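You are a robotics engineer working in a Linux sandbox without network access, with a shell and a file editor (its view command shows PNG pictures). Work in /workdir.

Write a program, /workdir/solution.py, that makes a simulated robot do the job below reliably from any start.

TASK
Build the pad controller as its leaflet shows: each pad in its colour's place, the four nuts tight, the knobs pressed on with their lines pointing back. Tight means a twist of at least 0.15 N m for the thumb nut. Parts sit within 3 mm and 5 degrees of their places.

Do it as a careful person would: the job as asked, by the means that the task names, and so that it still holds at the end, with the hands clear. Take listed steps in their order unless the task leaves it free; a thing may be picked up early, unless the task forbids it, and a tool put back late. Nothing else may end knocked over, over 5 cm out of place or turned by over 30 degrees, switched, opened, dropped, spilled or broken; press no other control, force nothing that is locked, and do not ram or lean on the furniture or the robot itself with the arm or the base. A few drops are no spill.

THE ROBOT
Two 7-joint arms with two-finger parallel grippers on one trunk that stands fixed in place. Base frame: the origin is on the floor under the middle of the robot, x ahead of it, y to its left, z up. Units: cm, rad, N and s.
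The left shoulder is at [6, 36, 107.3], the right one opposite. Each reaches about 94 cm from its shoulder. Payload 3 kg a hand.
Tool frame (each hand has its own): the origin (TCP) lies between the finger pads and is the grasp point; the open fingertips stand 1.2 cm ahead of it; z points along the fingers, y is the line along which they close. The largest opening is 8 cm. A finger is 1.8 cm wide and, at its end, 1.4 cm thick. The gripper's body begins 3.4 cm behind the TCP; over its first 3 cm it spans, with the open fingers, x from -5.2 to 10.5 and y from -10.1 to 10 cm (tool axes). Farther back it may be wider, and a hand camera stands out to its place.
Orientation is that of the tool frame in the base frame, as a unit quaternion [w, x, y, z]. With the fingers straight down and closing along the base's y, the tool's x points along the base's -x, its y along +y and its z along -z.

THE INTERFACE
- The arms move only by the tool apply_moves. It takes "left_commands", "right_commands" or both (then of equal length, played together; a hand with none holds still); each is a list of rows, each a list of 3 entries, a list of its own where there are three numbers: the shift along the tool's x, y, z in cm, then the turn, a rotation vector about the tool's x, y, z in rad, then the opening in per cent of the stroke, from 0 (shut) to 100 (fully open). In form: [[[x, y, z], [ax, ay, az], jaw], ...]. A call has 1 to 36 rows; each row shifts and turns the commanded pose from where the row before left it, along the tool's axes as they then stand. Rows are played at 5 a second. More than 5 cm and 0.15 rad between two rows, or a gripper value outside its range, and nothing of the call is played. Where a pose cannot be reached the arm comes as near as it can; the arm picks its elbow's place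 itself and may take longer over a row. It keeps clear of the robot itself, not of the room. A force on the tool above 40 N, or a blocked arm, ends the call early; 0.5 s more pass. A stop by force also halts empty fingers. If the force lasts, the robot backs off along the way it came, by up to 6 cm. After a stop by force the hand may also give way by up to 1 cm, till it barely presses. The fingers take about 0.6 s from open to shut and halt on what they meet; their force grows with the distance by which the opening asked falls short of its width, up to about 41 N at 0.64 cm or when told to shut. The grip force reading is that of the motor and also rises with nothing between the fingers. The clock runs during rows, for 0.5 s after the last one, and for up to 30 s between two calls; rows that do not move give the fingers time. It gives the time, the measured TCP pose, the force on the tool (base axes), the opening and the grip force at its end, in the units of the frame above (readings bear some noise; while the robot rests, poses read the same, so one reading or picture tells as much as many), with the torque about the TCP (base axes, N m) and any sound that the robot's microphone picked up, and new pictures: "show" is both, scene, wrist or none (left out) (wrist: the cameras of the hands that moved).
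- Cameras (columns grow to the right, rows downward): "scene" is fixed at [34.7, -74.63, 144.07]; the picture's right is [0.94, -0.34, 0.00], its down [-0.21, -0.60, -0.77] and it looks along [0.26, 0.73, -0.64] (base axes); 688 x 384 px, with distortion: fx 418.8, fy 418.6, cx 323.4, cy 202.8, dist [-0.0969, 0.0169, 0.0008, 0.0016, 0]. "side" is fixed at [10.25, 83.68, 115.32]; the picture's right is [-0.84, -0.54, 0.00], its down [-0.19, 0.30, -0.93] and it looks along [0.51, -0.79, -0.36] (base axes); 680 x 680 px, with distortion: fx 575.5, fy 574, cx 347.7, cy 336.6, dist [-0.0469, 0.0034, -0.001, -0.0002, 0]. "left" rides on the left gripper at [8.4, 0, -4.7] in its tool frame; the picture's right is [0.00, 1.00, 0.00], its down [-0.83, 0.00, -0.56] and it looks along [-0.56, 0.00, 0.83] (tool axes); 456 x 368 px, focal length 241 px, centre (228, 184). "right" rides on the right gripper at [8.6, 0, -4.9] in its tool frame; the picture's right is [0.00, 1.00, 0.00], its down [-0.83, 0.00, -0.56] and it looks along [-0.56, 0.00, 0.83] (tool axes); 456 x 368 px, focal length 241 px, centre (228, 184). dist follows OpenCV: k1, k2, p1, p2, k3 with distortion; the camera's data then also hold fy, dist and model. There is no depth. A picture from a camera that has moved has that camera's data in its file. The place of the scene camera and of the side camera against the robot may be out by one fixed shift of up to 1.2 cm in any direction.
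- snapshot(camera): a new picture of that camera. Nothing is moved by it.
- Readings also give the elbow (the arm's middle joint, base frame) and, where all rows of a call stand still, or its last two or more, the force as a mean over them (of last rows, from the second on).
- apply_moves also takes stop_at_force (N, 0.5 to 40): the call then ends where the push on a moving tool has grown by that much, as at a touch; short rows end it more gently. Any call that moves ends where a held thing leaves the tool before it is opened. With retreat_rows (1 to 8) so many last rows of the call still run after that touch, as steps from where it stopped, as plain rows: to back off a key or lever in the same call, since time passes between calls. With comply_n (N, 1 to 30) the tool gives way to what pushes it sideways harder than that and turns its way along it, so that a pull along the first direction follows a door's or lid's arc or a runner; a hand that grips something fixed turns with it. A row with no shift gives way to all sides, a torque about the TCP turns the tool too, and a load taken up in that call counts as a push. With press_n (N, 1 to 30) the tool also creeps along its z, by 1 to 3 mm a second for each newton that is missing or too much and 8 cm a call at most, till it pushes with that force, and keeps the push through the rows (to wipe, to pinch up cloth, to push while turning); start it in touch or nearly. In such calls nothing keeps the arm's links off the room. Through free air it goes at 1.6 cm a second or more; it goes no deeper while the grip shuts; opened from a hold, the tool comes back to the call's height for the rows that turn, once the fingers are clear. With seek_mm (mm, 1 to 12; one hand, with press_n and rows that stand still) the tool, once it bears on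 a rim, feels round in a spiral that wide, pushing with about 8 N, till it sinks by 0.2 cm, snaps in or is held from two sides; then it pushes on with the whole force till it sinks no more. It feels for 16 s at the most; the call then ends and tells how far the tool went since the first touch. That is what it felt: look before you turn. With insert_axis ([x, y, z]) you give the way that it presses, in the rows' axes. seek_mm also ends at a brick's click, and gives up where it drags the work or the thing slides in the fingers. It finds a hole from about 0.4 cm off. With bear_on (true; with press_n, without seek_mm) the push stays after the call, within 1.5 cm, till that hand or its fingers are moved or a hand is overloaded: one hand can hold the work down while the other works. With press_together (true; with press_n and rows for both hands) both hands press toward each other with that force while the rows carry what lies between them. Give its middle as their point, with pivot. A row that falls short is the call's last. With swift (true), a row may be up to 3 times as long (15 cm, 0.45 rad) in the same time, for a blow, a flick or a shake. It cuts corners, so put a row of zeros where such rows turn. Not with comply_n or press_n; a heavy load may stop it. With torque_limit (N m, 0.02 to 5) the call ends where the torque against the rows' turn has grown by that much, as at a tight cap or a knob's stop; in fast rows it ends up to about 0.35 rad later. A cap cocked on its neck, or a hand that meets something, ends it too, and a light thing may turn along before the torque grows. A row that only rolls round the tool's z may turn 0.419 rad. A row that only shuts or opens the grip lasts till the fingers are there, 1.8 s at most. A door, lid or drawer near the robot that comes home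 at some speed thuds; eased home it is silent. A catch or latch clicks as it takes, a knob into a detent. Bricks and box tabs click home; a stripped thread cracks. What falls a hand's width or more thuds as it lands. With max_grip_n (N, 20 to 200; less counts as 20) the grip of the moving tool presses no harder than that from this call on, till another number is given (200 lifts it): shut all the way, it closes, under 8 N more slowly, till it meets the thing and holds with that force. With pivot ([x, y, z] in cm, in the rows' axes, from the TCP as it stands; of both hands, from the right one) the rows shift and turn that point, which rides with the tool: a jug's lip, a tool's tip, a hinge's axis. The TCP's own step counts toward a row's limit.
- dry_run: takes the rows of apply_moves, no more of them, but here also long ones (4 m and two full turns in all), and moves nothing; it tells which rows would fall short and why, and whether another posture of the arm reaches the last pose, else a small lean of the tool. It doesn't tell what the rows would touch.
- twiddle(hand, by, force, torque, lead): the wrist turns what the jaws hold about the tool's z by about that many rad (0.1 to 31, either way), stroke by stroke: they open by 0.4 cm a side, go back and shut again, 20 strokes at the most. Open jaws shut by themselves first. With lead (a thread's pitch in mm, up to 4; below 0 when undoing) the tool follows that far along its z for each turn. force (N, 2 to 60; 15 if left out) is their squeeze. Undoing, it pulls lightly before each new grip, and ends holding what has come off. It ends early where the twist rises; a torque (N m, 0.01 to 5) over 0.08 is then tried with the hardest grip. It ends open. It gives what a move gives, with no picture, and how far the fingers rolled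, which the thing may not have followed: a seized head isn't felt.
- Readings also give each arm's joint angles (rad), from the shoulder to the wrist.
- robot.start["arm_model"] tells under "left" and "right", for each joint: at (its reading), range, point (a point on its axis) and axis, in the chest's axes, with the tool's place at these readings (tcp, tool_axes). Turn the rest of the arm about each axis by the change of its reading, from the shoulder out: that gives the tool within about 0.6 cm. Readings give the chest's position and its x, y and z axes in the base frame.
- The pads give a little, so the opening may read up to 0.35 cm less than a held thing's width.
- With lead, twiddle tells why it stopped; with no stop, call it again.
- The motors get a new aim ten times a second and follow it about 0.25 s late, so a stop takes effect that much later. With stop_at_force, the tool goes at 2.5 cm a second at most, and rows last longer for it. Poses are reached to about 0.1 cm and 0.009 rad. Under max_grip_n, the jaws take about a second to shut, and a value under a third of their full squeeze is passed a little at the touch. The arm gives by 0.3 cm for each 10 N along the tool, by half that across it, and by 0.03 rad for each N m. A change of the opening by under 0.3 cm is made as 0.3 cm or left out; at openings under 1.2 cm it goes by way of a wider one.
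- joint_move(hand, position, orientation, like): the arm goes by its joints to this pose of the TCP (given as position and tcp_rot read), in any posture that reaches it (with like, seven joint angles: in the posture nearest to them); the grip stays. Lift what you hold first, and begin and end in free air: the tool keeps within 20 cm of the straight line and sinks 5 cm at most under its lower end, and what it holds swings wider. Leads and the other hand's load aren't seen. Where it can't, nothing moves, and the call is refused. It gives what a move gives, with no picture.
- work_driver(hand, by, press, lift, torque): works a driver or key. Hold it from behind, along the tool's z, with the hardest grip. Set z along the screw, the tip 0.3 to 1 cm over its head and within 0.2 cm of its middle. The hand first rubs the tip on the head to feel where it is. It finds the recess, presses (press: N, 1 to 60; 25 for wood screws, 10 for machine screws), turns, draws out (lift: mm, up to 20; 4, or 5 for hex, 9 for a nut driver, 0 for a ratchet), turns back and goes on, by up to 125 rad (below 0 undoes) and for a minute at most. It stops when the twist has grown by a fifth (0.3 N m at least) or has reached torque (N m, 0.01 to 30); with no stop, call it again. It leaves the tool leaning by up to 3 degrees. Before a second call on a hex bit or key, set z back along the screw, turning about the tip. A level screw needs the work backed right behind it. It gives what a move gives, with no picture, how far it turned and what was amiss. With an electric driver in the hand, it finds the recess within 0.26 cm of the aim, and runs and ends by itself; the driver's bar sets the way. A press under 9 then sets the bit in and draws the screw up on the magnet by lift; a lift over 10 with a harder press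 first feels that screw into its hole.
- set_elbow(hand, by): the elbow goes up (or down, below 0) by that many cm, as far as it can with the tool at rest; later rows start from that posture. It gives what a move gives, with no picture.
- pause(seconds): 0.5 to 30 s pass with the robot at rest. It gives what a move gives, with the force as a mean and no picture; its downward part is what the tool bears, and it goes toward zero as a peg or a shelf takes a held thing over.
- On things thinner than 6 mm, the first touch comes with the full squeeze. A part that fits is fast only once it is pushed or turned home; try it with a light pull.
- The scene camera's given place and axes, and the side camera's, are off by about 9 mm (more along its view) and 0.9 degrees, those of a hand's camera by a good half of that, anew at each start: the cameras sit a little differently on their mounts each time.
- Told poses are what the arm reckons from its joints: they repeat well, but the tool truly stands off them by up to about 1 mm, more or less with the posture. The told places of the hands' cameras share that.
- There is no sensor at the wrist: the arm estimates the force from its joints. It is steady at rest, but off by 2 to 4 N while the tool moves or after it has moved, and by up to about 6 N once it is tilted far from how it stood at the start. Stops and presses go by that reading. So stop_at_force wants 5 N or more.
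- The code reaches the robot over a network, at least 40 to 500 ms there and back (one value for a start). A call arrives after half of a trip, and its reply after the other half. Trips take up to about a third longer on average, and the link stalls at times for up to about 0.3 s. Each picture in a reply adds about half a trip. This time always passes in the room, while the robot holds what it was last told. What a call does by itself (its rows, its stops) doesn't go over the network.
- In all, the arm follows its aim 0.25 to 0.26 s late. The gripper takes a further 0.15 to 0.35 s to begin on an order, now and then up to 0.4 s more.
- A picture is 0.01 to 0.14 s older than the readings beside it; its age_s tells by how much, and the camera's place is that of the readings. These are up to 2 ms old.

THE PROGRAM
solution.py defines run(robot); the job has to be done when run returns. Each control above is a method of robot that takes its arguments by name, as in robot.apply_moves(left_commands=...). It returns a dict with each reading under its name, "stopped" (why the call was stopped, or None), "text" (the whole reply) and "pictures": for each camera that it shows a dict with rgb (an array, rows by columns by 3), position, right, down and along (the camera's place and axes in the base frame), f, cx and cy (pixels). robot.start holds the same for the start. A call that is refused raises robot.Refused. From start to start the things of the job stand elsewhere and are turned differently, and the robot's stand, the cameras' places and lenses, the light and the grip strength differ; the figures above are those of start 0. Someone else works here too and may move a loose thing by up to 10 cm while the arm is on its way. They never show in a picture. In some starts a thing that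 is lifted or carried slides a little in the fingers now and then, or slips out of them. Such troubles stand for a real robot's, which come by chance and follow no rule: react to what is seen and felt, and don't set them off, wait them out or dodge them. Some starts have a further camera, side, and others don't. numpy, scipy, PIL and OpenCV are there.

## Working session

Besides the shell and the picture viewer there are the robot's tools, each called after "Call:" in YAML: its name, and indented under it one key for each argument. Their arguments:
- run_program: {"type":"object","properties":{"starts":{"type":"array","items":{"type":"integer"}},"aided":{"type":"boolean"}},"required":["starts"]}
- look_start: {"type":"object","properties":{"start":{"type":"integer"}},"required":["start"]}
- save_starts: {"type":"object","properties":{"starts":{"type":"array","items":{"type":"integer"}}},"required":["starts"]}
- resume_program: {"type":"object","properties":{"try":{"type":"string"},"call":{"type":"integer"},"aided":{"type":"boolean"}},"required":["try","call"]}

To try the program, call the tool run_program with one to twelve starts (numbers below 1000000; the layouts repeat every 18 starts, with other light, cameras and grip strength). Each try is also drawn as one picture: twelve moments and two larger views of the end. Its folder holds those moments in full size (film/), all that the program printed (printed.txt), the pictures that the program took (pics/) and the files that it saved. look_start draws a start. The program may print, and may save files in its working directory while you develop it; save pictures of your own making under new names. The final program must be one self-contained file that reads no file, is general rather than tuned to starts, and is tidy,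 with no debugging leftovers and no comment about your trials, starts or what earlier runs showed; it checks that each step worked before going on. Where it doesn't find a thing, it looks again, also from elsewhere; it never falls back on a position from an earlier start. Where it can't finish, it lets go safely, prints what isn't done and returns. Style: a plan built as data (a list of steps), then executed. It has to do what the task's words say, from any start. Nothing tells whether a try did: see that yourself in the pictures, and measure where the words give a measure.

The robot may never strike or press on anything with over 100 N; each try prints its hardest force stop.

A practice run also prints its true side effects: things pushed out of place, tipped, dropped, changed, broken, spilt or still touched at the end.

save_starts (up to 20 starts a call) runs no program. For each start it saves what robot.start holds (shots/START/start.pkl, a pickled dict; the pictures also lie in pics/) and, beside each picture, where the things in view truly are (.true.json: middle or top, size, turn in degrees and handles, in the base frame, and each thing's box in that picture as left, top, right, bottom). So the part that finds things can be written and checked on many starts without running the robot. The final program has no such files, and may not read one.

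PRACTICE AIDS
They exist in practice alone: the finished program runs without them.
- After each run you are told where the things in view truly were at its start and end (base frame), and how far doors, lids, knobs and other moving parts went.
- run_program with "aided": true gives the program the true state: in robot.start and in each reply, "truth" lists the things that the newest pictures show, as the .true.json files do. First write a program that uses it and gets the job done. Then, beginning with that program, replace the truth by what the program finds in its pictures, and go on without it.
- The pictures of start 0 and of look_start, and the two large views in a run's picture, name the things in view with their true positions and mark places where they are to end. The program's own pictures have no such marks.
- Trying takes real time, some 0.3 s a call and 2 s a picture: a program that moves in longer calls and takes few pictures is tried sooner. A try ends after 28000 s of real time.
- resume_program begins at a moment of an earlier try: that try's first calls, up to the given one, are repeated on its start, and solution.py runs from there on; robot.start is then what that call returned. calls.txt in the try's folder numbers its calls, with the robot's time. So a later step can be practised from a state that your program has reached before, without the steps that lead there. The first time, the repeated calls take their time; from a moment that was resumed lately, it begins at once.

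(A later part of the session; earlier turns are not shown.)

```bash
cd /workdir && cat src/f_moves.py
```

```text
# ---------------------------------------------------------------- looking, fetching and carrying

Choice = namedtuple("Choice", "cost pose opening")
SURVEY = [(55, 42, -0.45), (55, 12, -0.45), (68, 12, 0), (70, 42, 0)]  # x, y (towards the hand's side) and lean
LEANS = (0, 0.15, 0.3, 0.38, -0.15, -0.3, -0.45, -0.6, -0.75)  # below 0, the camera is on the upper side
SECOND_SURVEY = [(47, 27, -0.5), (58, -3, -0.3), (74, 27, 0.1), (62, 55, -0.3)]


def load_solid(load):
    """Points of what a hand holds, in the tool's frame."""
    if load.name in KINDS:
        return Part(load.name, load.pose).solid()
    return carry(load.pose, corners(*(np.linspace(-half, half, 9) for half in SHEET), (-0.2,)))


def grips(part, tips):
    """Ways to take a part with the fingertips that high over what it lies on; the nearer to its axis, the better."""
    kind, axis, ground = KINDS[part.name], part.pose[:3, 2], part.solid()[:, 2].min()
    upward = axis / axis[2] if abs(axis[2]) > 0.6 else np.array([0, 0, 1])
    spins = around(4 if part.name in PADS else 24 if part.upright else 48)
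    ways = -np.stack([np.cos(spins), np.sin(spins)], axis=1) @ part.pose[:3, :2].T
    for (spin, way), lean, room, raised in product(zip(spins, ways), LEANS, (1.7, 0.9), (0, 0.4)):
        if abs(way[2]) < abs(ways[:, 2]).min() + 0.03:
            height = ground + min(tips + raised, kind.height - 0.65) + 0.55 * np.cos(lean) + 0.9 * abs(np.sin(lean))
            pose = tool_pose(part.place + max(0, height - part.place[2]) * upward, np.arctan2(-way[0], way[1]), lean)
            slant = np.arccos(np.clip(-pose[:3, 2] @ axis, -1, 1))
            if part.upright:
                askew = abs(wrap(spin)) if part.name == "knob" else 0
                cost = (3 + slant if lean else 0) + (2 if askew > 0.3 else askew)
            else:
                cost = 4 * slant
            yield Choice(cost + 0.5 * (room < 1) + 2 * raised, nudged(pose, [0, 0, 0.55 - TIP, 0, 0, 0]), kind.width + room)


class Worker:
    def __init__(self, robot):
        self.hands = [Hand(robot, "left"), Hand(robot, "right")]
        self.scene = Scene()
        self.safe = None  # where parts may be set down
        self.kept_clear = np.zeros(BENCH.places.shape[:2], bool)

    def other(self, hand):
        return self.hands[1 - self.hands.index(hand)]

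    def nearest_hand(self, place):
        return min(self.hands, key=lambda hand: apart(hand.shoulder, place))

    def hand_for(self, place):
        """Of the hands that reach a place, the one that is nearer to it now."""
        return min(self.hands, key=lambda hand: 200 * (not hand.reaches(place)) + apart(hand.pose[:3, 3], place))

    def choose(self, hand, choices, relief=None):
        """Of the choices, the cheapest once strain, crowding and the wrist's turn are counted in."""
        relief, yaw = relief or self.scene.relief(), hand.split(hand.aim)[6]
        best = Choice(np.inf, None, None)
        for choice in sorted(choices, key=lambda choice: choice.cost):
            if choice.cost >= best.cost:
                break
            cost = choice.cost + 10 * hand.strain(choice.pose) + 0.03 * abs(hand.split(choice.pose)[6] - yaw)
            if cost < best.cost:
                cost += 3 * relief.crowding([choice.pose], choice.opening)[0]
                best = min(best, choice._replace(cost=cost), key=lambda choice: choice.cost)
        return best

    def travel(self, hand, goal, alone=True):
        """Goes to the goal by the lowest way that is clear, once the other hand has made room."""
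        if alone:
            self.park(self.other(hand))
        relief = self.scene.relief(hand.load and hand.load.name)
        start, load, best = hand.aim, hand.load and load_solid(hand.load), (np.inf, None)
        for lift, bend in product((0, 1.5, 3, 5, 8, 30), (0, 9, 18)):
            cost = 0.03 * lift + 0.01 * bend
            if cost < best[0]:
                low = max(start[2, 3], goal[2, 3])
                top = max(low, min(low + lift, TABLE + 31))
                route = [moved(pose, [-back, 0, top - pose[2, 3]])
                         for pose, back in ((start, 0), (hand.between(start, goal, 0.5), bend), (goal, 0))] + [goal]
                way = list(hand.way(route, 1.5))
                cost += (relief.crowding(way, max(hand.jaw, hand.width), load, 0.7) ** 2).sum()
                cost += sum(max(0, hand.strain(pose) - 2) for pose in way[::4])
                best = min(best, (cost, route), key=lambda pair: pair[0])
        hand.go(*best[1], step=2.5 if hand.load else 3.5)

    def park(self, hand):
        if np.linalg.norm(hand.miss(hand.home)[:3]) > 2:
            self.travel(hand, hand.home, alone=False)

    def look(self, hand, target, distance=24, lean=-0.6, yaw=None):
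        """A picture of the target, from straight above unless another lean is asked for or needed."""
        hand.jaw, firm = 8.0, 0.1 if yaw is None else 1.0
        yaw = hand.split(hand.aim)[6] if yaw is None else yaw
        views = [Choice(firm * abs(wrap(turned)) + 4 * more, view_pose(target, distance, yaw + turned, lean + more), 8)
                 for turned, more in product(around(16), (0, 0.2, 0.4, 0.6))]
        self.travel(hand, self.choose(hand, views).pose)
        return hand.picture()

    def sweep(self, views):
        """Pictures of the whole table."""
        pictures = []
        for hand in self.hands:
            self.park(self.other(hand))
            self.park(hand)
            hand.jaw = 8.0
            for x, y, lean in views:
                hand.go(tool_pose([x, y * hand.side, TABLE + 30], 0, lean))
                pictures.append(hand.picture())
            hand.go(hand.home)
        return pictures

    def choose_part(self, name, target):
        """The part of that name which is best taken to the target, and the hand for it."""
        def cost(pair):
            hand, part = pair
            detour = 25 * (not hand.reaches(part.pose[:3, 3])) + 12 * (not hand.reaches(target))
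            return (detour + 100 * part.doubts + apart(part.place, target) + 0.05 * apart(hand.pose[:3, 3], part.place)
                    + 2 * max(0, apart(hand.shoulder, part.place) - 76))

        for views, doubts in ((None, 1), (SURVEY, 2), (SECOND_SURVEY, 4)):
            if views:
                self.scene.note(self.sweep(views))
            parts = [part for part in self.scene.loose if part.name == name and part.doubts <= doubts
                     and BENCH.read(BENCH.clearance(self.safe), part.place) < 18]
            if parts:
                return min(product(self.hands, parts), key=cost)
        raise Trouble(f"no {name} is to be found")

    def examine(self, hand, part):
        """Looks at a part from above, and from more sides if it is in doubt; whether it is there."""
        scene = self.scene
        pictures, earlier = [self.look(hand, part.place)], scene.loose
        scene.note(pictures)
        if part not in scene.loose:
            for other in scene.loose:
                if other not in earlier and other.is_near(part, 12):
                    other.doubts = max(1, other.doubts - 1)
            return False
        if part.doubts or fit_part(part, pictures).share < 0.6:
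            yaw = hand.easy_yaw(part.place)
            pictures += [self.look(hand, part.place, 18, 0, yaw + turned) for turned in (-2.0, 0, 2.0)]
            found = fit_any_way(part, pictures, scene.ground(part.place))
            if found.share < 0.55:
                scene.loose.remove(part)
                return False
            part.pose, part.doubts = found.pose, 1
            if part.upright and abs(found.pose[2, 3] - TABLE) < 0.2:
                part.pose, part.doubts = level_pose(*found.pose[:2, 3], TABLE, yaw_of(found.pose)), 0
        return True

    def pick(self, hand, part, tips=0.4):
        grip = self.choose(hand, grips(part, tips if part.upright else 0.25), self.scene.relief(part))
        hand.jaw = grip.opening
        self.travel(hand, nudged(grip.pose, [0, 0, -3.5, 0, 0, 0]))
        found = fit_part(part, [hand.picture()], (8, 6, 4, 3, 2))
        seen = Part(part.name, found.pose)
        if found.share < 0.45 or not part.is_near(seen, 0.7):
            part.doubts = 1
            raise Trouble(f"the {part.name} isn't as it was seen")
        turned = wrap(yaw_of(found.pose) - yaw_of(part.pose)) * (part.upright and part.name != "nut")
        pose, part.pose = swung(grip.pose, np.r_[seen.place - part.place, 0, 0, turned]), found.pose
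        hand.go(nudged(pose, [0, 0, -2.2, 0, 0, 0]), step=1.5)
        if not hand.play(pose, step=0.5, rest=1, stop_at_force=12):
            hand.release(hand.jaw)
            part.doubts = 1
            raise Trouble(f"the fingers met something beside the {part.name}")
        hand.set_jaw(0, max_grip_n=20 if part.name in PADS else 200)
        if abs(hand.width - KINDS[part.name].width) > (0.5 if part.doubts else 0.3):
            hand.release(grip.opening)
            part.doubts = 1
            raise Trouble(f"the fingers didn't close on the {part.name}")
        self.scene.loose.remove(part)
        held = inverse(pose) @ part.pose
        held[[0, 2], 3] = (inverse(hand.pose) @ part.pose)[[0, 2], 3]
        hand.load = Load(part.name, held, hand.width)
        hand.go(moved(hand.aim, [0, 0, 1]), step=0.5, rest=0)

    def free_spot(self, hand, receiver):
        """A place on the table with room for the fingers, near the hand and best within the receiver's reach."""
        room = BENCH.clearance((self.scene.relief().heights > 0) | self.kept_clear)
        costs = np.linalg.norm(BENCH.places - hand.pose[:2, 3], axis=-1) + 25 * np.maximum(0, 4.6 - room)
        costs += 4 * np.maximum(0, 13 - BENCH.clearance(self.scene.relief().heights > 4)) + 1000 * ~self.safe
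        for arm, weight in ((hand, 30), (receiver, 8), (self.other(receiver), 0.5)):
            costs += weight * np.maximum(0, np.linalg.norm(BENCH.places - arm.shoulder[:2], axis=-1) - 74.5)
        return np.r_[BENCH.places.reshape(-1, 2)[costs.argmin()], TABLE]

    def set_aside(self, hand, receiver):
        """Puts the part that the hand holds on the table, as upright as can be, and so that the receiver can take it."""
        spot, load = self.free_spot(hand, receiver), hand.load
        lowest = np.vstack([load_solid(load), corners((-0.9, 0.9), (-2.4, 2.4), (TIP + 0.15,))])
        choices = []
        for yaw, lean in product(around(24), LEANS):
            pose = tool_pose(spot, yaw, lean)
            part = Part(load.name, pose @ load.pose)
            awkward = load.name == "knob" and abs(wrap(yaw_of(part.pose) + np.pi / 2 - receiver.easy_yaw(spot))) > 2.2
            pose = moved(pose, [*(spot - part.place)[:2], TABLE - carry(pose, lowest)[:, 2].min()])
            choices.append(Choice(8 * tilt_of(part.pose) + awkward, pose, hand.width + 1))
        pose = self.choose(hand, choices).pose
        self.travel(hand, moved(pose, [0, 0, 1.6]))
        hand.lower(moved(pose, [0, 0, -0.1]), 0.35)
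        part = Part(load.name, hand.pose @ load.pose)
        yaw, doubts = yaw_of(part.pose), int(tilt_of(part.pose) > 0.1)
        self.scene.loose.append(Part(load.name, level_pose(*spot, yaw), doubts))
        hand.release(hand.width + 1)

    def fetch(self, name, target, tips=0.4):
        """Takes up a part in a grip that suits the target, setting it down on the way where that is needed."""
        for _ in range(14):
            hand, part = self.choose_part(name, target)
            if not self.examine(hand, part):
                continue
            self.pick(hand, part, tips if hand.reaches(target) else 0.4)
            held = hand.load.pose
            if hand.reaches(target) and not part.doubts and held[2, 2] < -0.995 and (name != "knob" or held[0, 1] < -0.95):
                return hand
            self.set_aside(hand, hand if hand.reaches(target) else self.other(hand))
        raise Trouble(f"no {name} could be taken up as it is needed")

    def retrieve(self, hand, name, place):
        """Looks for a part that has fallen near this place, and takes it off the controller if it lies there."""
        scene, tried = self.scene, [part for part in self.scene.loose if not part.doubts]
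        for distance, lean, yaw in ((26, -0.6, None), (26, -0.1, 1.5), (26, -0.1, -1.5)):
            scene.note([self.look(hand, [*place[:2], TABLE + 2], distance, lean, yaw and hand.easy_yaw(place) + yaw)])
            parts = [part for part in scene.loose if part.name == name and part not in tried]
            for part in sorted(parts, key=lambda part: 10 * part.doubts + apart(part.place, place))[:3]:
                tried.append(part)
                if not self.examine(hand, part):
                    continue
                if spot := scene.pin_under(part):
                    scene.loose.remove(part)
                    scene.mounted[spot] = Part(name, part.pose)
                elif scene.is_on_base(part.place, 2):
                    self.pick(hand, part)
                    self.set_aside(hand, hand)
                return
```

```bash
cd /workdir && cat src/g_job.py
```

```text
# ---------------------------------------------------------------- the steps of the job

class Builder(Worker):
    def __init__(self, robot):
        super().__init__(robot)
        self.done = set()  # the goals of the plan that have been reached
        self.overview = []  # the first pictures
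        self.order = None  # the pads' colours, pocket by pocket
        self.trestles = {}  # where the sheets lay at first
        self.fallen = []  # the small parts that have been lost, where they were last known
        self.stray = set()  # the sheets that have been let go where they don't belong

    def survey(self, _):
        """Finds everything, and learns how the hands' cameras sit."""
        scene, pictures = self.scene, []
        for hand in self.hands:
            hand.go(moved(hand.aim, [0, 0, max(0, hand.home[2, 3] - hand.aim[2, 3])]), hand.home)
        for views in (SURVEY, SECOND_SURVEY):
            pictures += self.sweep(views)
            for hand in self.hands:
                hand.lens.gains = white_balance([picture for picture in pictures if picture.lens is hand.lens])
            heights = {"base": FLOOR_HEIGHT, **{name: TRESTLE_HEIGHT + THICKNESS[name] for name in THICKNESS}}
            matches = {name: match_stencil(name, pictures, TABLE + height) for name, height in heights.items()}
            if min(score for _, score in matches.values()) > 0.55:
                break
        else:
            raise Trouble("base, board and plate aren't all to be found")
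        scene.poses = {name: pose for name, (pose, _) in matches.items()}
        self.take_stock(pictures)
        for hand in self.hands:
            pictures.append(self.calibrate(hand, pictures))
        base = fit(SHAPES["base"], scene.poses["base"], pictures, LEVEL, (6, 4, 3, 2), tone=hues).pose
        scene.poses["base"] = facing_front(base, pictures)
        self.take_stock(pictures)
        self.overview, self.trestles = pictures, {name: scene.poses[name] for name in THICKNESS}

    def take_stock(self, pictures):
        scene = self.scene
        scene.low[:] = False
        scene.note(pictures, first=True)
        scene.loose = [part for part in scene.loose if scene.ground(part.place) == TABLE]
        places = np.vstack([part.place for part in scene.loose if not part.doubts] + scene.solids())
        self.safe, scene.front = BENCH.outline(places), places[:, 0].min()

    def calibrate(self, hand, earlier):
        """Fits the camera's place on its mount, and the table's height, on the sheet that lies nearest."""
        name = min(THICKNESS, key=lambda name: apart(self.scene.poses[name][:3, 3], hand.shoulder))
        for _ in range(3):
            pictures = [self.look(hand, self.scene.poses[name][:3, 3], 27, -0.45, -1.2 * hand.side)]
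            pose = match_stencil(name, pictures, self.scene.poses[name][2, 3])[0]
            self.scene.poses[name] = pose = fit(SHAPES[name], pose, pictures, LEVEL, (10, 8, 6, 4)).pose
            for yaw in (-3.0, -1.5, 0.0):
                self.travel(hand, tool_pose(pose[:3, 3] + [0, 0, 6], yaw * hand.side))
                pictures.append(hand.picture())
            hand.lens.error = np.zeros(6)
            found = fit(SHAPES[name], pose, pictures, UPRIGHT, (16, 12, 10, 8, 6, 4, 3, 2, 1.5), calibrate=True)
            if found.share > 0.8:
                rise = TABLE + TRESTLE_HEIGHT + THICKNESS[name] - found.pose[2, 3]
                self.scene.poses[name] = moved(found.pose, [0, 0, rise])
                hand.rise, hand.aim = hand.rise + rise, moved(hand.aim, [0, 0, rise])
                for picture in earlier + pictures:
                    picture.tool = moved(picture.tool, [0, 0, rise * (picture.lens is hand.lens)])
                return pictures[0]
        raise Trouble(f"the {hand.name} camera couldn't be calibrated")

    def read_leaflet(self, _):
        base = self.scene.poses["base"]
        votes = Counter(order for picture in self.overview for order in leaflet_orders(picture, base))
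        for x, y in product((6, -6, 16, -16), (15, 22)):
            if votes and votes.most_common(1)[0][1] >= max(2, 0.7 * votes.total()):
                self.order = votes.most_common(1)[0][0]
                return
            target = carry(base, [x, y, 2])
            votes.update(leaflet_orders(self.look(self.nearest_hand(target), target, 27, 0, yaw_of(base) + np.pi / 2), base))
        raise Trouble("the leaflet can't be read")

    def measure(self, hand):
        """Measures where the base and what lies on it stand, as this hand sees it."""
        scene = self.scene
        name = ["base", *scene.laid][-1]
        for _ in range(2):
            pose = scene.poses[name]
            pictures = [self.look(hand, pose[:3, 3], 23, -0.15, yaw_of(pose) + np.pi / 2 + yaw) for yaw in (-0.7, 0, 0.7)]
            hidden, tone = scene.solids_on(name), hues if name == "base" else np.asarray
            found = fit(SHAPES[name], pose, pictures, LEVEL, (8, 6, 4, 3, 2), hidden, tone=tone)
            if found.share > 0.6:
                scene.set_pose(name, found.pose)
                if name != "plate":
                    studs = fit(stud_shape(1.1, 2.1), moved(found.pose, [0, 0, -SEAT.get(name, 0)]), pictures, LEVEL,
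                                (3, 2, 1.5), tone=dimmed)
                    scene.poses["base"] = studs.pose if studs.share > 0.6 else scene.poses["base"]
                return pictures
            match = match_stencil(name, pictures, pose[2, 3])[0]
            scene.set_pose(name, level_pose(*match[:3, 3], yaw_of(pose) + wrap(yaw_of(match) - yaw_of(pose), np.pi)))
        raise Trouble(f"the {name} isn't to be found")

    def within_reach(self, base, spare):
        """Whether each part can be fitted by a hand if the base stands there."""
        scene = self.scene
        carriers = [self.nearest_hand(scene.poses[name][:3, 3]) for name in THICKNESS if name not in scene.laid]
        places = carry(base, [(*spot, 1) for spot in STUDS + SHAFTS + POCKETS])
        room = BENCH.read(BENCH.clearance(scene.relief().heights > 20), places).min()
        return (all(hand.reaches(base[:3, 3], spare) for hand in carriers) and room > 8.5 + spare
                and all(any(hand.reaches(place, spare) for hand in self.hands) for place in places))

    def draw_base(self, _):
        """Where the base stands too far off, clears the table before it and draws it near by its front studs."""
        scene = self.scene
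        for _ in range(3):
            base = scene.poses["base"]
            if self.within_reach(base, 0):
                return
            pull = next((pull for pull in np.arange(1, 22, 0.5)
                         if self.within_reach(base @ level_pose(0, -pull, 0), 0.8)), 22)
            self.clear(carry(base, box((0, -pull / 2 - 1), (14.8, 8.6 + pull / 2), 0, 0)))
            self.measure(self.hands[0])
            self.drag(pull)
            self.measure(self.hands[0])
        raise Trouble("the base is out of reach")

    def clear(self, area):
        """Moves the parts that lie before the base out of this area."""
        scene, self.kept_clear = self.scene, BENCH.outline(area)
        middle, checked = carry(scene.poses["base"], [0, -12, 0]), False
        for _ in range(20):
            parts = [part for part in scene.loose if part.doubts < 2 and BENCH.read(self.kept_clear, part.solid()).any()
                     and carry(inverse(scene.poses["base"]), part.place)[1] < -6]
            if parts:
                hand, checked = self.nearest_hand(parts[0].place), False
                if self.examine(hand, parts[0]):
                    self.pick(hand, parts[0])
                    self.set_aside(hand, hand)
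            elif checked:
                return
            else:
                scene.note([self.look(self.nearest_hand(middle), middle, 30)])
                checked = True
        raise Trouble("the table before the base couldn't be cleared")

    def drag(self, pull):
        base = self.scene.poses["base"]
        holds = [base @ tool_pose([*stud, 2.4], yaw) for stud, yaw in zip(STUDS[2:], (0, np.pi))]
        for hand, hold in zip(self.hands, holds):
            hand.jaw = 3.0
            self.travel(hand, moved(hold, [0, 0, 3]), alone=hand is self.hands[0])
        try:
            for hand, hold in zip(self.hands, holds):
                if not hand.play(hold, step=0.5, rest=1, stop_at_force=12):
                    raise Trouble("the fingers met something beside a stud")
            for hand in self.hands:
                hand.set_jaw(0, max_grip_n=200)
            if any(not 0.25 < hand.width < 0.7 for hand in self.hands):
                raise Trouble("the fingers didn't close on the studs")
            for _ in range(4):
                move_together(self.hands, -pull / 4 * base[:3, 1], 0.7)
                if any(np.linalg.norm(hand.miss(hand.aim)[:3]) > 0.5 for hand in self.hands):
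                    break
            self.scene.set_pose("base", moved(base, [*(self.hands[0].pose - holds[0])[:2, 3], 0]))
        finally:
            for hand in self.hands:
                hand.release(3.0)
            self.kept_clear[:] = False

    def locate_sheet(self, hand, name):
        """Finds a sheet on its trestle or, failing that, wherever and however it lies."""
        scene, shape = self.scene, SHAPES[name]
        pictures = [self.look(hand, scene.poses[name][:3, 3], 27, -0.4)]
        found = fit(shape, scene.poses[name], pictures, LEVEL, (8, 6, 4, 3, 2))
        for _ in range(0 if found.share > 0.75 and name not in self.stray else 3):
            pose = match_stencil(name, pictures[-2:], TABLE + 2.5)[0]
            pictures = [self.look(hand, pose[:3, 3], 29, lean, hand.easy_yaw(pose[:3, 3]) + turned)
                        for lean, turned in ((-0.3, -1.2), (-0.3, 1.2), (-0.6, 0))]
            pose = match_stencil(name, pictures[-1:], TABLE + 2.5)[0]
            starts = [nudged(pose, [0, 0, rise, *tilt, 0]) for rise in (-1.5, 0, 1.5)
                      for tilt in ((0, 0), (0.2, 0), (-0.2, 0), (0, 0.12), (0, -0.12))]
            found = max((fit(shape, start, pictures, ANY, (14, 10, 8, 6, 4, 3, 2)) for start in starts),
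                        key=lambda found: found.count)
            if found.share > 0.55:
                break
        if found.share <= 0.55:
            raise Trouble(f"the {name} isn't to be found")
        scene.poses[name] = found.pose

    def pick_sheet(self, hand, name):
        """Takes a sheet by the rib between its two middle back pockets or windows."""
        scene = self.scene
        height, width = {"board": (1.23, 0.97), "plate": (0.8, 1.19)}[name]
        relief, choices = scene.relief(name), []
        for yaw in (np.pi / 2, -np.pi / 2):
            grip = tool_pose([0, 0, height], yaw)
            placed = self.choose(hand, [Choice(0, scene.seat_of(name) @ grip, 2)], relief)
            choices.append(Choice(placed.cost, scene.poses[name] @ grip, 2.25))
        grip = self.choose(hand, choices, relief)
        held, hand.jaw = inverse(grip.pose) @ scene.poses[name], grip.opening
        self.travel(hand, nudged(grip.pose, [0, 0, -3.5, 0, 0, 0]))
        found = fit(SHAPES[name], scene.poses[name], [hand.picture()], UPRIGHT, (8, 6, 4, 3, 2))
        if found.share < 0.5:
            raise Trouble(f"the {name} isn't as it was seen")
        scene.poses[name], pose = found.pose, found.pose @ inverse(held)
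        hand.settle(nudged(pose, [0, 0, height - 1.8, 0, 0, 0]), 0.1)
        hand.lower(moved(pose, [0, 0, -0.25 * (name == "board")]), 0.35)
        hand.ease_off()
        hand.set_jaw(0, max_grip_n=200)
        if abs(hand.width - width) > 0.25:
            hand.release(grip.opening)
            self.stray.add(name)
            raise Trouble(f"the fingers didn't close on the {name}")
        held[2, 3] = (inverse(hand.pose) @ found.pose)[2, 3]
        hand.load = Load(name, held, hand.width)
        self.stray.discard(name)
        hand.go(moved(hand.aim, [0, 0, 2.5 if scene.is_on_base(pose[:3, 3], 10) else 1]), step=0.3, rest=0)

    def check_sheet_in_hand(self, hand):
        picture, load = hand.picture(), hand.load
        starts = [nudged(picture.tool @ load.pose, [0, 0, -slide, 0, 0, 0]) for slide in (0, 0.4)]
        found = max((fit(SHAPES[load.name], start, [picture], ANY, (10, 7, 5, 3, 2)) for start in starts),
                    key=lambda found: found.count)
        if found.share < 0.6:
            raise Trouble(f"the {load.name} isn't in the fingers as it should be")
        hand.load = load._replace(pose=inverse(picture.tool) @ found.pose)

    def put_back(self, hand):
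        """Lays the sheet that the hand holds on its trestle."""
        name = hand.load.name
        pose = self.trestles[name] @ inverse(hand.load.pose)
        self.travel(hand, moved(pose, [0, 0, 1.5]))
        hand.lower(moved(pose, [0, 0, -0.2]), 0.35)
        self.scene.poses[name] = self.trestles[name]
        hand.release(hand.width + 0.6)

    def lay_sheet(self, name):
        scene = self.scene
        hand = self.nearest_hand(self.trestles[name][:3, 3])
        self.check_pads(list(scene.mounted), self.measure(hand))
        self.locate_sheet(hand, name)
        self.pick_sheet(hand, name)
        seat = scene.seat_of(name)
        over = 2.45 + THICKNESS[name] + SEAT["board"] * (name == "plate") - SEAT[name]
        self.travel(hand, moved(seat @ inverse(hand.load.pose), [0, 0, over + 1.0]))
        self.check_sheet_in_hand(hand)
        pose = seat @ inverse(hand.load.pose)
        hand.settle(moved(pose, [0, 0, over + 0.15]))
        if name == "plate":  # the fingertips meet the pads before it is home; it drops the rest of the way
            pose[2, 3] = scene.poses["board"][2, 3] + KINDS["red"].height + TIP
        for radius in (0.08, 0.13, 0.18, 0.24):
            if hand.lower(moved(pose, [0, 0, -0.05])) < 0.25:
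                break
            hand.wiggle(pose, radius, radius / 16)
        scene.poses[name] = hand.pose @ hand.load.pose
        self.stray.add(name)
        hand.release(hand.width + 0.6)
        pictures = [hand.picture(), self.look(hand, seat[:3, 3], 20, -0.1, yaw_of(seat) + np.pi / 2 + 0.7)]
        found = fit(SHAPES[name], seat, pictures, ANY, (12, 8, 5, 3, 2))
        if found.share < 0.6 or not self.accept_sheet(name, found.pose):
            raise Trouble(f"the {name} doesn't lie flat on the base")

    def accept_sheet(self, name, pose):
        """Takes a sheet as laid if, at this pose, it lies flat in its seat."""
        seat, rim = self.scene.seat_of(name), box((0, 0), SHEET, 0, 0)
        if (abs(carry(pose, rim) - carry(seat, rim)) > [1.5, 1.5, 0.3]).any():
            return False
        self.scene.poses[name] = level_pose(*pose[:2, 3], seat[2, 3], yaw_of(pose))
        self.scene.laid.append(name)
        self.stray.discard(name)
        self.done.add(name)
        return True

    def bring_over(self, hand, spot, height, yaws):
        """Holds the part over its spot on the top sheet; returns the pose that the part is to have there."""
        scene, name = self.scene, self.scene.laid[-1]
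        poses = [scene.poses[name] @ level_pose(*spot, 0, yaw) @ inverse(hand.load.pose) for yaw in yaws]
        pose = self.choose(hand, [Choice(0, pose, hand.width + 0.3) for pose in poses]).pose
        target = inverse(scene.poses[name]) @ pose @ hand.load.pose
        self.travel(hand, moved(pose, [0, 0, height]))
        picture = hand.picture()
        self.check_in_hand(hand, picture)
        hidden = [carry(picture.tool, load_solid(hand.load)), *scene.solids_on(name)]
        found = fit(SHAPES[name], scene.poses[name], [picture], UPRIGHT, (8, 6, 4, 3, 2), hidden)
        if found.share < 0.5 or abs(found.pose[2, 3] - scene.poses[name][2, 3]) > 0.3:
            raise Trouble(f"the {name} isn't where it was")
        scene.set_pose(name, found.pose)
        return found.pose @ target

    def check_in_hand(self, hand, picture):
        """Sees how far the part has slid in the fingers, and how a knob's line points."""
        load = hand.load
        starts = [Part(load.name, moved(picture.tool @ load.pose, [0, 0, -slide])) for slide in (0, 0.3, 0.6, 0.9)]
        found = max((fit_part(start, [picture], (4, 3, 2), (2, 5) if load.name == "knob" else (2,)) for start in starts),
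                    key=lambda found: found.count)
        if found.share > 0.5:
            hand.load = load._replace(pose=inverse(picture.tool) @ found.pose)

    def fit_on(self, hand, target, over, rest):
        """Lowers the held part from a height over its target till it rests no more than that far above it."""
        hand.settle(moved(target @ inverse(hand.load.pose), [0, 0, over]))
        for radius in (0.12, 0.2, 0.3, None):
            if hand.lower(moved(target @ inverse(hand.load.pose), [0, 0, -0.1]), 0.35) < rest + 0.1:
                return
            self.check_in_hand(hand, hand.picture())
            if (hand.pose @ hand.load.pose)[2, 3] < target[2, 3] + rest:
                return
            if radius:
                hand.wiggle(target @ inverse(hand.load.pose), radius, 0.03)
        raise Trouble(f"the {hand.load.name} doesn't go into its place")

    def inspect(self, hand, spot):
        """Looks at the nut or knob on a spot from two sides; returns how high it stands over the plate."""
        scene, part = self.scene, self.scene.mounted[spot]
        plate, easy, pictures = scene.poses["plate"], hand.easy_yaw(part.place), []
        hand.jaw = 4.0
        for turned in sorted((-1.5, 1.5), key=lambda turned: abs(easy + turned - hand.split(hand.aim)[6])):
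            self.travel(hand, tool_pose(carry(plate, [*spot, 6]), easy + turned))
            pictures.append(hand.picture())
        starts = [Part(part.name, plate @ level_pose(*spot, rise)) for rise in (0, 0.5)]
        found = max((fit_part(start, pictures, (8, 6, 4, 3, 2), UPRIGHT) for start in starts), key=lambda found: found.count)
        if found.share < 0.45 or scene.pin_under(Part(part.name, found.pose)) != spot:
            self.fallen.append(scene.mounted.pop(spot))
            raise Trouble(f"the {part.name} isn't in its place")
        part.pose = found.pose
        return found.pose[2, 3] - plate[2, 3]

    def check_pads(self, pockets, pictures):
        """Makes sure that the pads' colours show where their tops should be."""
        for pocket in pockets:
            pad = self.scene.mounted[pocket]
            top = carry(pad.pose, corners(*[np.linspace(-1.25, 1.25, 11)] * 2, (1.5,)))
            shown = np.hstack([sample(np.uint8(part_masks(picture)[pad.name]), picture.project(top)[None])
                               [sample(picture.free(), picture.project(top)[None]) > 0] for picture in pictures])
            if shown.sum() < 0.88 * len(shown):
                self.fallen.append(self.scene.mounted.pop(pocket))
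                self.done.discard(pocket)
                raise Trouble(f"a {pad.name} pad doesn't sit in its pocket")

    def seat_pad(self, pocket):
        scene, colour = self.scene, self.order[POCKETS.index(pocket)]
        neighbours = [np.subtract(spot, pocket) for spot in scene.mounted if apart(spot, pocket) < 5]
        hemmed_in = all(any(abs(step[axis]) > 1 for step in neighbours) for axis in (0, 1))
        hand = self.fetch(colour, carry(scene.poses["board"], [*pocket, 0]), 0.8 if hemmed_in else 0.4)
        pad = Part(colour, self.bring_over(hand, pocket, 2.7, around(4)))
        self.fit_on(hand, pad.pose, 1.65 if neighbours else 0.9, 0.17)
        hand.release(hand.width + 0.4)
        scene.mounted[pocket] = pad
        self.check_pads([pocket], [hand.picture()])

    def stroke(self, hand, place, by, grip):
        """Takes the nut whose foot is at this place afresh, and turns it on; the fingers slip once it is tight."""
        pose = tool_pose(place + [0, 0, 0.45 + TIP], hand.easy_yaw(place) + by / 2)
        hand.set_jaw(2.6)
        hand.roll(hand.split(hand.aim)[6] - hand.split(pose)[6])
        hand.go(pose, step=0.8)
        hand.set_jaw(0, max_grip_n=grip)
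        if abs(hand.width - KINDS["nut"].width) > 0.25:
            hand.release(2.6)
            raise Trouble("the fingers didn't close on the nut")
        hand.roll(by)

    def screw_nut(self, stud):
        scene = self.scene
        seat = carry(scene.poses["plate"], [*stud, 0])
        if stud not in scene.mounted:
            hand = self.fetch("nut", seat)
            nut = Part("nut", self.bring_over(hand, stud, 2.6, around(24)))
            self.fit_on(hand, nut.pose, 1.45, 0.75)
            scene.mounted[stud] = nut
            hand.release(2.8)
        hand = self.hand_for(seat)
        rise = self.inspect(hand, stud)
        seat[:2] = scene.mounted[stud].place[:2]
        for height in np.arange(np.clip(rise, 0.03, 0.55), 0, -PITCH * 4.6 / (2 * np.pi)):
            self.stroke(hand, seat + [0, 0, height], 4.6, 20)
        hand.set_jaw(2.6, max_grip_n=200)
        tight = any(hand.twiddle(12, lead=10 * PITCH, torque=0.17) for _ in range(2))
        self.stroke(hand, seat, 1.6, 38)
        hand.release(2.8)
        if self.inspect(hand, stud) > 0.25 or not tight:
            raise Trouble("the nut isn't tight")

    def press_knob(self, shaft):
        scene = self.scene
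        hand = self.fetch("knob", carry(scene.poses["plate"], [*shaft, 0]), 0.5)
        knob = Part("knob", moved(self.bring_over(hand, shaft, 2.8, [0]), [0, 0, 0.13]))
        self.fit_on(hand, knob.pose, 1.6, 0.4)
        hand.lower(moved(knob.pose @ inverse(hand.load.pose), [0, 0, -1.6]), lag=1.15)
        hand.ease_off()
        scene.mounted[shaft] = knob
        hand.release(3.0)
        self.inspect(hand, shaft)

    def unload(self, hand):
        """Takes note of what the hand has dropped, or puts down what it holds."""
        if hand.has_dropped():
            name, pose, hand.load = hand.load.name, hand.pose @ hand.load.pose, None
            if name in KINDS:
                self.fallen.append(Part(name, pose))
            else:
                self.scene.poses[name] = pose
                self.stray.add(name)
        if hand.pose[2, 3] < TABLE + 6.5:
            hand.go(moved(hand.aim, [0, 0, np.clip(TABLE + 8 - hand.aim[2, 3], 0, 3)]), step=0.7)
        if hand.load and hand.load.name in KINDS:
            self.set_aside(hand, hand)
        elif hand.load:
            self.put_back(hand)

    def recover(self):
        """Frees the hands, and sees to whatever has fallen, has moved or lies where it doesn't belong."""
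        for hand in self.hands:
            self.unload(hand)
        while self.fallen:
            part = self.fallen.pop()
            self.retrieve(self.nearest_hand(part.place), part.name, part.place)
        for name in list(self.stray):
            hand = self.nearest_hand(self.trestles[name][:3, 3])
            self.locate_sheet(hand, name)
            if not self.accept_sheet(name, self.scene.poses[name]):
                self.pick_sheet(hand, name)
                self.put_back(hand)
        if self.scene.laid:
            self.measure(self.nearest_hand(self.scene.poses["base"][:3, 3]))

    def withdraw(self):
        """Leaves the hands empty and clear."""
        for hand, _ in product(self.hands, range(3)):
            with suppress(Trouble, hand.robot.Refused):
                self.unload(hand)
                self.park(hand)


Step = namedtuple("Step", "title action goal")
PLAN = [
    Step("find the parts", Builder.survey, "survey"),
    Step("read the leaflet", Builder.read_leaflet, "leaflet"),
    Step("bring the base within reach", Builder.draw_base, "base"),
    Step("lay the board on the base", Builder.lay_sheet, "board"),
    *(Step(f"seat pad {index + 1}", Builder.seat_pad, POCKETS[index]) for index in (0, 1, 2, 3, 4, 6, 7, 5)),
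    Step("lay the face plate over the pads", Builder.lay_sheet, "plate"),
    *(Step(f"tighten nut {index + 1}", Builder.screw_nut, STUDS[index]) for index in (0, 3, 1, 2)),
    *(Step(f"press on knob {index + 1}", Builder.press_knob, shaft) for index, shaft in enumerate(SHAFTS)),
]


def run(robot):
    builder, failures, troubled = Builder(robot), Counter(), False
    while (pending := [step for step in PLAN if step.goal not in builder.done]) and failures[pending[0].goal] < 8:
        step = pending[0]
        try:
            if troubled:
                builder.recover()
            else:
                step.action(builder, step.goal)
                builder.done.add(step.goal)
            troubled = False
        except (Trouble, robot.Refused) as trouble:
            print(f"{step.title}: {trouble}")
            failures[step.goal] += 1
            troubled = True
    builder.withdraw()
    print("Not done: " + "; ".join(step.title for step in pending) if pending else "The controller is built.")
```

```bash
cd /workdir && cat src/d_sight.py src/e_scene.py; cat mk.sh; ls; ls runs | tail -30
```

```text
# ---------------------------------------------------------------- finding things

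class Chart:
    """A level grid."""

    def __init__(self, low, high, step):
        self.low, self.step = np.array(low[:2], float), step
        self.places = np.stack(np.meshgrid(*(np.arange(low[k], high[k], step) for k in range(2)), indexing="ij"), -1)

    def pixels(self, picture, z):
        return picture.project(np.insert(self.places, 2, z, axis=-1))

    def cells(self, places):
        return (np.asarray(places)[..., :2] - self.low) / self.step

    def read(self, values, places):
        cells = np.clip(self.cells(places).round().astype(int), 0, np.array(values.shape) - 1)
        return values[cells[..., 0], cells[..., 1]]

    def outline(self, places):
        mask = np.zeros(self.places.shape[:2], np.uint8)
        cv2.fillConvexPoly(mask, cv2.convexHull(self.cells(places)[:, ::-1].round().astype(np.int32)), 1)
        return mask > 0

    def clearance(self, taken):
        return self.step * cv2.distanceTransform(np.uint8(~taken), cv2.DIST_L2, cv2.DIST_MASK_PRECISE)


BENCH = Chart((20, -85), (115, 85), 0.25)

# A stencil is a colour and rectangles (middle, half sizes, weight) that have it (above 0) or lack it, painted in turn.
STENCILS = {
    "board": ("green", [((0, 0), (13.9, 8.8), -1), ((0, 0), SHEET, 1), ((0, -2.2), (9.2, 4.8), -0.3)]),
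    "plate": ("white", [((0, 0), (13.9, 8.8), -1), ((0, 0), SHEET, 1), *((p, (1.6, 1.6), -1) for p in POCKETS)]),
    "base": ("black", [((0, 0), (14.1, 7.5), -1), ((0, 0), (12.6, 6.0), 1)]),
}


def match_stencil(name, pictures, z):
    """The level pose at which the stencil fits the pictures best, and how well (1 at the most)."""
    colour, rectangles = STENCILS[name]
    votes = views = 0
    for picture in pictures:
        pixels, free = BENCH.pixels(picture, z), picture.free().astype(np.float32)
        votes = votes + sample(free * np.where(picture.shows(colour), 1, -1).astype(np.float32), pixels)
        views = views + sample(free, pixels)
    evidence = votes / np.maximum(views, 1)
    patch, best = Chart((-17, -17), (17.1, 17.1), BENCH.step).places, (-1, None)
    for yaw in np.radians(np.arange(0, 360, 3)):
        own, stencil = patch @ turn([0, 0, yaw])[:2, :2], np.zeros(patch.shape[:2], np.float32)
        for middle, half, weight in rectangles:
            stencil[(abs(own - middle) < half).all(axis=-1)] = weight
        scores = cv2.filter2D(evidence, -1, stencil, borderType=cv2.BORDER_CONSTANT) / abs(stencil).sum()
        if scores.max() > best[0]:
            best = scores.max(), level_pose(*BENCH.places.reshape(-1, 2)[scores.argmax()], z, yaw)
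    return best[1], best[0]


def facing_front(base, pictures):
    """The base's pose, turned so that the longer of the two labels on its floor lies at the back."""
    ends = corners(np.r_[-4.6:-2.8:0.2, 2.8:4.6:0.2], np.r_[3.1:4.2:0.2], (0,))
    lead = 0
    for picture in pictures:
        back, front = (picture.project(carry(base, ends * [1, side, 1]))[None] for side in (1, -1))
        if sample(picture.free(), np.r_[back, front]).all():
            lead += np.log(sample(picture.light, back).mean() / sample(picture.light, front).mean())
    return base @ level_pose(0, 0, 0, 0 if lead > 0 else np.pi)


def leaflet_orders(picture, base):
    """The colour orders, back row first, of the drawings of eight pads that the picture shows."""
    colours, pixels = [], []
    for colour in PADS:
        _, _, sizes, middles = cv2.connectedComponentsWithStats(np.uint8(picture.shows(colour)) * picture.free())
        pixels += [middle for middle, size in zip(middles[1:], sizes[1:, cv2.CC_STAT_AREA]) if size >= 4]
        colours += [colour] * (len(pixels) - len(colours))
    places = carry(inverse(base), picture.on_level(np.reshape(pixels, (-1, 2)), base[2, 3] + 4))[:, :2]
    for first in places:
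        for across, down in permutations([step for step in places - first if 0 < np.linalg.norm(step) < 4.5], 2):
            pitch = np.linalg.norm(across)
            if across[0] < 0.9 * pitch or -down[1] < abs(down[0]):
                continue
            chosen = []
            for start in (first, first + down):
                for column in range(4):
                    misses = np.linalg.norm(places - (places[chosen[-1]] + across if column else start), axis=1)
                    chosen.append(misses.argmin() if misses.min() < 0.3 * pitch else -1)
            if min(chosen) >= 0:
                yield tuple(colours[index] for index in chosen)


@dataclass(eq=False)
class Part:
    """A nut, a knob or a pad, which goes by its colour."""
    name: str
    pose: np.ndarray
    doubts: int = 0  # above 0, it may lie askew or be something else

    @property
    def place(self):
        return carry(self.pose, [0, 0, KINDS[self.name].height / 2])

    @property
    def upright(self):
        return tilt_of(self.pose) < 0.2

    def is_near(self, other, distance):
        return self.name == other.name and apart(self.place, other.place) < distance

    def solid(self, margin=0.0):
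        points = np.vstack(BODIES[self.name])
        return carry(self.pose, points + margin * 1.4 * unit(points - points.mean(axis=0)))


def part_masks(picture):
    """For each kind of part, where its colour shows."""
    green = cv2.GaussianBlur(picture.light[..., 1], (0, 0), 0.8)
    glints = green > 2.0 * (cv2.medianBlur(np.uint8(200 * np.sqrt(green.clip(0, 1.6))), 61) / 200) ** 2
    golden = picture.shows("brass", "yellow")
    masks = {name: picture.shows(name) for name in PADS}
    masks.update(yellow=golden, nut=golden | glints & picture.shows("white", "wood"), knob=picture.shows("black"))
    return {name: opened(mask, 3) if name in PADS else ~opened(~opened(mask, 3), 7) for name, mask in masks.items()}


def lined_up(pose, pictures):
    """A knob's pose, turned about its axis to suit the white line on its top."""
    spins, radii = around(120)[:, None], np.linspace(0.3, 0.85, 8)
    points = carry(pose, np.stack([-radii * np.sin(spins), radii * np.cos(spins), 1.84 + 0 * radii * spins], axis=-1))
    brightness = sum(max(0, carry(inverse(pose), picture.eye[:3, 3])[2])
                     * sample(picture.toned(softened), picture.project(points)).mean(axis=(1, 2)) for picture in pictures)
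    return nudged(pose, [0, 0, 0, 0, 0, spins[brightness.argmax(), 0]])


def fit_part(part, pictures, spans=(6, 4, 3, 2, 1.5), freedoms=LEVEL):
    shape, pose, tone = partial(part_shape, part.name), part.pose, LOOKS[part.name].tone
    if part.name == "knob":
        body = partial(outline, BODIES["knob"], -BRIGHT)
        pose, spans = lined_up(fit(body, pose, pictures, freedoms, spans, tone=tone).pose, pictures), (2, 1.5)
    return fit(shape, pose, pictures, freedoms, spans, tone=tone)


def fit_any_way(part, pictures, ground):
    """Finds how a part lies on or over the ground's height, from pictures that show it from several sides."""
    def merit(found):
        sunk = ground - Part(part.name, found.pose).solid()[:, 2].min()
        return found.count * (2 - 1 / max(found.share, 0.1)) + 4 * (tilt_of(found.pose) < 0.2) - 300 * max(0, sunk - 0.15)

    spots = part.place + corners(*[np.arange(-3, 3.1, 0.25)] * 3)
    votes = sum(sample(np.uint8(part_masks(picture)[part.name]) * picture.free(), picture.project(spots)[None])[0]
                for picture in pictures)
    inside = spots[(votes == votes.max()) & (spots[:, 2] > TABLE)]
    if votes.max() < 2 or not len(inside):
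        return Fit(part.pose, 0.0, 0)
    middle = inside[np.linalg.norm(inside - np.median(inside, axis=0), axis=1).argmin()]
    middle = inside[np.linalg.norm(inside - middle, axis=1) < 2 * KINDS[part.name].radius].mean(axis=0)
    lies = [(tilt, yaw) for tilt in (0.64, np.pi / 2, np.pi - 0.64) for yaw in around(8)]
    lies += [(tilt, yaw) for tilt in (0, np.pi) for yaw in (0, 0.52, 1.05)]
    starts = [level_pose(*middle, yaw) @ pose_of([0, 0, 0], turn([tilt, 0, 0]))
              @ pose_of([0, 0, -KINDS[part.name].height / 2]) for tilt, yaw in lies]
    fits = [fit_part(Part(part.name, start), pictures, (6, 5, 4, 3, 2, 1.5), ANY) for start in starts]
    return max(fits, key=merit)


# ---------------------------------------------------------------- what is known of the table

class Scene:
    def __init__(self):
        self.poses = {}  # of base, board and plate
        self.laid = []  # the sheets that lie on the base
        self.mounted = {}  # the small parts in their places, by their places in the kit
        self.loose = []
        self.front = 0.0  # the x at which the things on the table begin
        self.bare = np.zeros(BENCH.places.shape[:2], bool)  # where the table was last seen to be empty
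        self.low = np.zeros(self.bare.shape, bool)  # where nothing tall stands

    def set_pose(self, name, pose):
        """Takes note of a pose, and moves along what is assembled with that thing."""
        assembly = ["base", *self.laid]
        if name in assembly:
            change = pose @ inverse(self.poses[name])
            change = level_pose(*(pose[:2, 3] - turn([0, 0, yaw_of(change)])[:2, :2] @ self.poses[name][:2, 3]), 0,
                                yaw_of(change))
            self.poses.update({other: change @ self.poses[other] for other in assembly})
            for part in self.mounted.values():
                part.pose = change @ part.pose
        else:
            self.poses[name] = pose

    def seat_of(self, name):
        return moved(self.poses["base"], [0, 0, SEAT[name]])

    def solids(self, without=None):
        """The base and the sheets as convex solids."""
        return [carry(pose, box(middle, half, -FLOOR_HEIGHT if name == "base" else -0.2, top))
                for name, pose in self.poses.items() if name != without for middle, half, top in BLOCKS[name]]

    def mounted_solids(self, margin=0.0):
        return [part.solid(margin) for part in self.mounted.values()]

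    def solids_on(self, name):
        """The parts that stand on a sheet and may hide its edges."""
        return [part.solid() for part in self.mounted.values() if (part.name in PADS) == (name == "board")]

    def pin_under(self, part):
        """The stud that a nut stands on, or the shaft that a knob stands on."""
        spots = {"nut": STUDS, "knob": SHAFTS}.get(part.name, []) if "plate" in self.laid and part.upright else []
        return next((spot for spot in spots if apart(carry(self.poses["plate"], [*spot, 0]), part.place) < 0.6), None)

    def ground(self, place):
        """The height at which a small part would lie at this place."""
        return max([TABLE] + [pose[2, 3] for name, pose in self.poses.items()
                              if (abs(carry(inverse(pose), [*place[:2], pose[2, 3]])[:2]) < SHEET).all()])

    def is_on_base(self, place, margin=0.0):
        return (abs(carry(inverse(self.poses["base"]), place)[:2]) < np.add(SHEET, margin)).all()

    def sightings(self, picture):
        """The loose parts that the picture shows in full, taken to stand upright."""
        free = (picture.free() > 0) & ~picture.cover(self.mounted_solids(0.15))
        known = picture.shows("wood", "brass", "orange") | picture.cover(self.solids())
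        rim = grown(picture.free() == 0, 3)
        for name, mask in part_masks(picture).items():
            for contour in cv2.findContours(np.uint8(mask & free), cv2.RETR_EXTERNAL, cv2.CHAIN_APPROX_NONE)[0]:
                pixels, kind = contour[:, 0] + 0.5, KINDS[name]
                if len(pixels) < 16 or cv2.contourArea(contour) < 0.75 * cv2.contourArea(cv2.convexHull(contour)):
                    continue
                ground = self.ground(picture.on_level(pixels.mean(axis=0), TABLE + 2))
                outline = np.float32(picture.on_level(pixels, ground + 0.55 * kind.height)[:, :2])
                (x, y), sizes, angle = cv2.minAreaRect(outline)
                if not (kind.areas[0] < cv2.contourArea(outline) < kind.areas[1] and max(sizes) < 2.6 * min(sizes)):
                    continue
                inside = cv2.fillPoly(np.zeros(mask.shape, np.uint8), [contour], 1) > 0
                if not rim[inside].any() and known[grown(inside, 13) & ~grown(inside, 7)].mean() > 0.5:
                    found = fit_part(Part(name, level_pose(x, y, ground, np.radians(angle))), [picture], (4, 3, 2, 1.5))
                    holed = name in PADS and not mask[~grown(~inside, 9)].all()
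                    yield Part(name, found.pose, int(found.share < 0.6) + int(found.share < 0.3) + int(holed))

    def note(self, pictures, first=False):
        """Brings the loose parts and the maps up to date. But at first, a part that turns up anew is in doubt."""
        fresh, bare, in_view = [], False, False
        for picture in pictures:
            parts = list(self.sightings(picture))
            fresh += [(100 * part.doubts + np.linalg.norm(part.place - picture.eye[:3, 3]), part) for part in parts]
            free, low = picture.free(), picture.shows("wood", "brass", "orange") & ~picture.woodwork
            solids = self.solids() + self.mounted_solids(0.4) + [part.solid(0.4) for part in parts]
            low = free * ~grown(opened(~(low | grown(picture.cover(solids), 7)), 3), 3)
            self.low |= sample(low, BENCH.pixels(picture, TABLE + 3.5)) > 0
            pixels = BENCH.pixels(picture, TABLE + 0.6)
            near = np.linalg.norm(BENCH.places - picture.eye[:2, 3], axis=-1) < picture.eye[2, 3] - TABLE
            in_view |= near & (sample(free, pixels) > 0)
            bare |= near & (sample((picture.shows("wood") & ~picture.woodwork) * free, pixels) > 0)
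        self.bare = np.where(in_view, ~opened(~bare, 2), self.bare)
        inner, earlier, self.loose = BENCH.clearance(~in_view), [] if first else self.loose, []
        for _, part in sorted(fresh, key=lambda pair: pair[0]):
            if not any(part.is_near(other, 1.7) for other in self.loose):
                known = next((other for other in earlier if part.is_near(other, 1.7 if other.doubts else 0.7)), None)
                if known is None:
                    part.doubts += not first
                elif part.doubts == 0 or known.doubts:
                    known.pose = part.pose
                self.loose.append(known or part)
        self.loose += [part for part in earlier if BENCH.read(inner, part.place) < 3.5
                       and not any(part.is_near(other, 1.7) for other in self.loose)]

    def relief(self, without=None):
        """How high things stand, leaving out one part or sheet."""
        heights = np.where(self.bare, 0, TRESTLE_HEIGHT)
        if isinstance(without, Part):
            heights[BENCH.outline(without.solid(0.45))] = 0
        parts = [part for part in [*self.loose, *self.mounted.values()] if part is not without and not part.doubts]
        for solid in self.solids(without) + [part.solid() for part in parts]:
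            heights = np.maximum(heights, BENCH.outline(solid) * (solid[:, 2].max() - TABLE))
        heights[opened(~self.low, 6) & (BENCH.places[..., 0] > self.front)] = 28
        return Relief(heights)


class Relief:
    def __init__(self, heights):
        self.heights, self.distances = heights, {}

    def clearance(self, points):
        """For each point, how far it is from anything that reaches its height; below 0 inside."""
        heights = points[..., 2] - TABLE
        levels = np.floor(np.clip(heights, 0, 7) / 0.25) * 0.25
        clearance = np.where(heights < 0.1, 3 * (heights - 0.6), 99.0)
        for level in np.unique(levels):
            if level not in self.distances:
                taken = self.heights > level
                self.distances[level] = BENCH.clearance(taken) - BENCH.clearance(~taken) - BENCH.step / 2
            here = (levels == level) & (heights < self.heights.max())
            clearance[here] = np.minimum(clearance[here], BENCH.read(self.distances[level], points[here]))
        return clearance

    def crowding(self, poses, opening, load=None, headroom=0.0):
        """For each tool pose, by how many cm the gripper and its load come nearer to things than they should."""
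        flank = [(0, TIP), (1.4, TIP), (1.5, 0.2), (1.6, -0.9), (2.3, -2.2)]
        fingers = [(x, side * (opening / 2 + out), z) for x in (-0.9, 0, 0.9) for side in (-1, 1) for out, z in flank]
        bar = corners((-5, -1, 3.5), np.linspace(-10, 10, 9), (-3.4, -10))
        body = np.vstack([bar, corners((6, 8.5, 10.5), (-2, 2), (-3.4, -7.5)), corners((-5, 5), (-5, 5), (-17, -26))])
        groups = [(fingers, 0.6, 0), (body, 1.8, 0.5)] + ([] if load is None else [(load, 0.6, 0)])
        return np.maximum(0, np.max([
            margin - self.clearance(np.stack([carry(pose, points) for pose in poses]) - [0, 0, sag + headroom]).min(1)
            for points, margin, sag in groups], axis=0))


#!/bin/bash
# usage: [R=run:call] mk.sh [experiment.py]
cd /workdir; cat src/[a-y]_*.py exlib.py > solution.py
if [ -n "$R" ]; then python - >> solution.py <<EOP
import pickle,glob,zlib,base64
r,c="$R".split(':');d=pickle.load(open(glob.glob(f'runs/{r}*/debug.pk')[0],'rb'))['snap'][int(c)][1]
print(f"import zlib,base64\\nRESTORE.append(pickle.loads(zlib.decompress(base64.b64decode({base64.b64encode(zlib.compress(pickle.dumps(d)))}))));CALL[0]={c}")
EOP
fi
[ -n "$1" ] && cat $1 >> solution.py; python -m py_compile solution.py
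__pycache__
base.py
dev.py
ed.py
ex1.py
ex10.py
ex11.py
ex12.py
ex13.py
ex14.py
ex15.py
ex16.py
ex2.py
ex3.py
ex4.py
ex5.py
ex6.py
ex7.py
ex8.py
ex9.py
exlib.py
kin.py
m1.py
m2.py
m3.py
m4.py
m5.py
m6.py
m7.py
m8.py
m9.py
meas.py
mk.sh
pics
runs
shots
solution.py
src
start0
t1.py
t2.py
t3.py
t4.py
t5.py
t6.py
t7.py
t8.py
t9.py
tmp
tools_m.py
020_start34
020_start35
021_start3
021_start4
022_start10
022_start2
022_start3
022_start4
023_start10
024_start10
025_start10
026_start10
027_start0
027_start1
027_start11
027_start12
027_start15
027_start17
027_start2
027_start5
028_start13
028_start2
028_start3
029_start13
029_start2
029_start3
030_start0
030_start1
030_start13
030_start3
```

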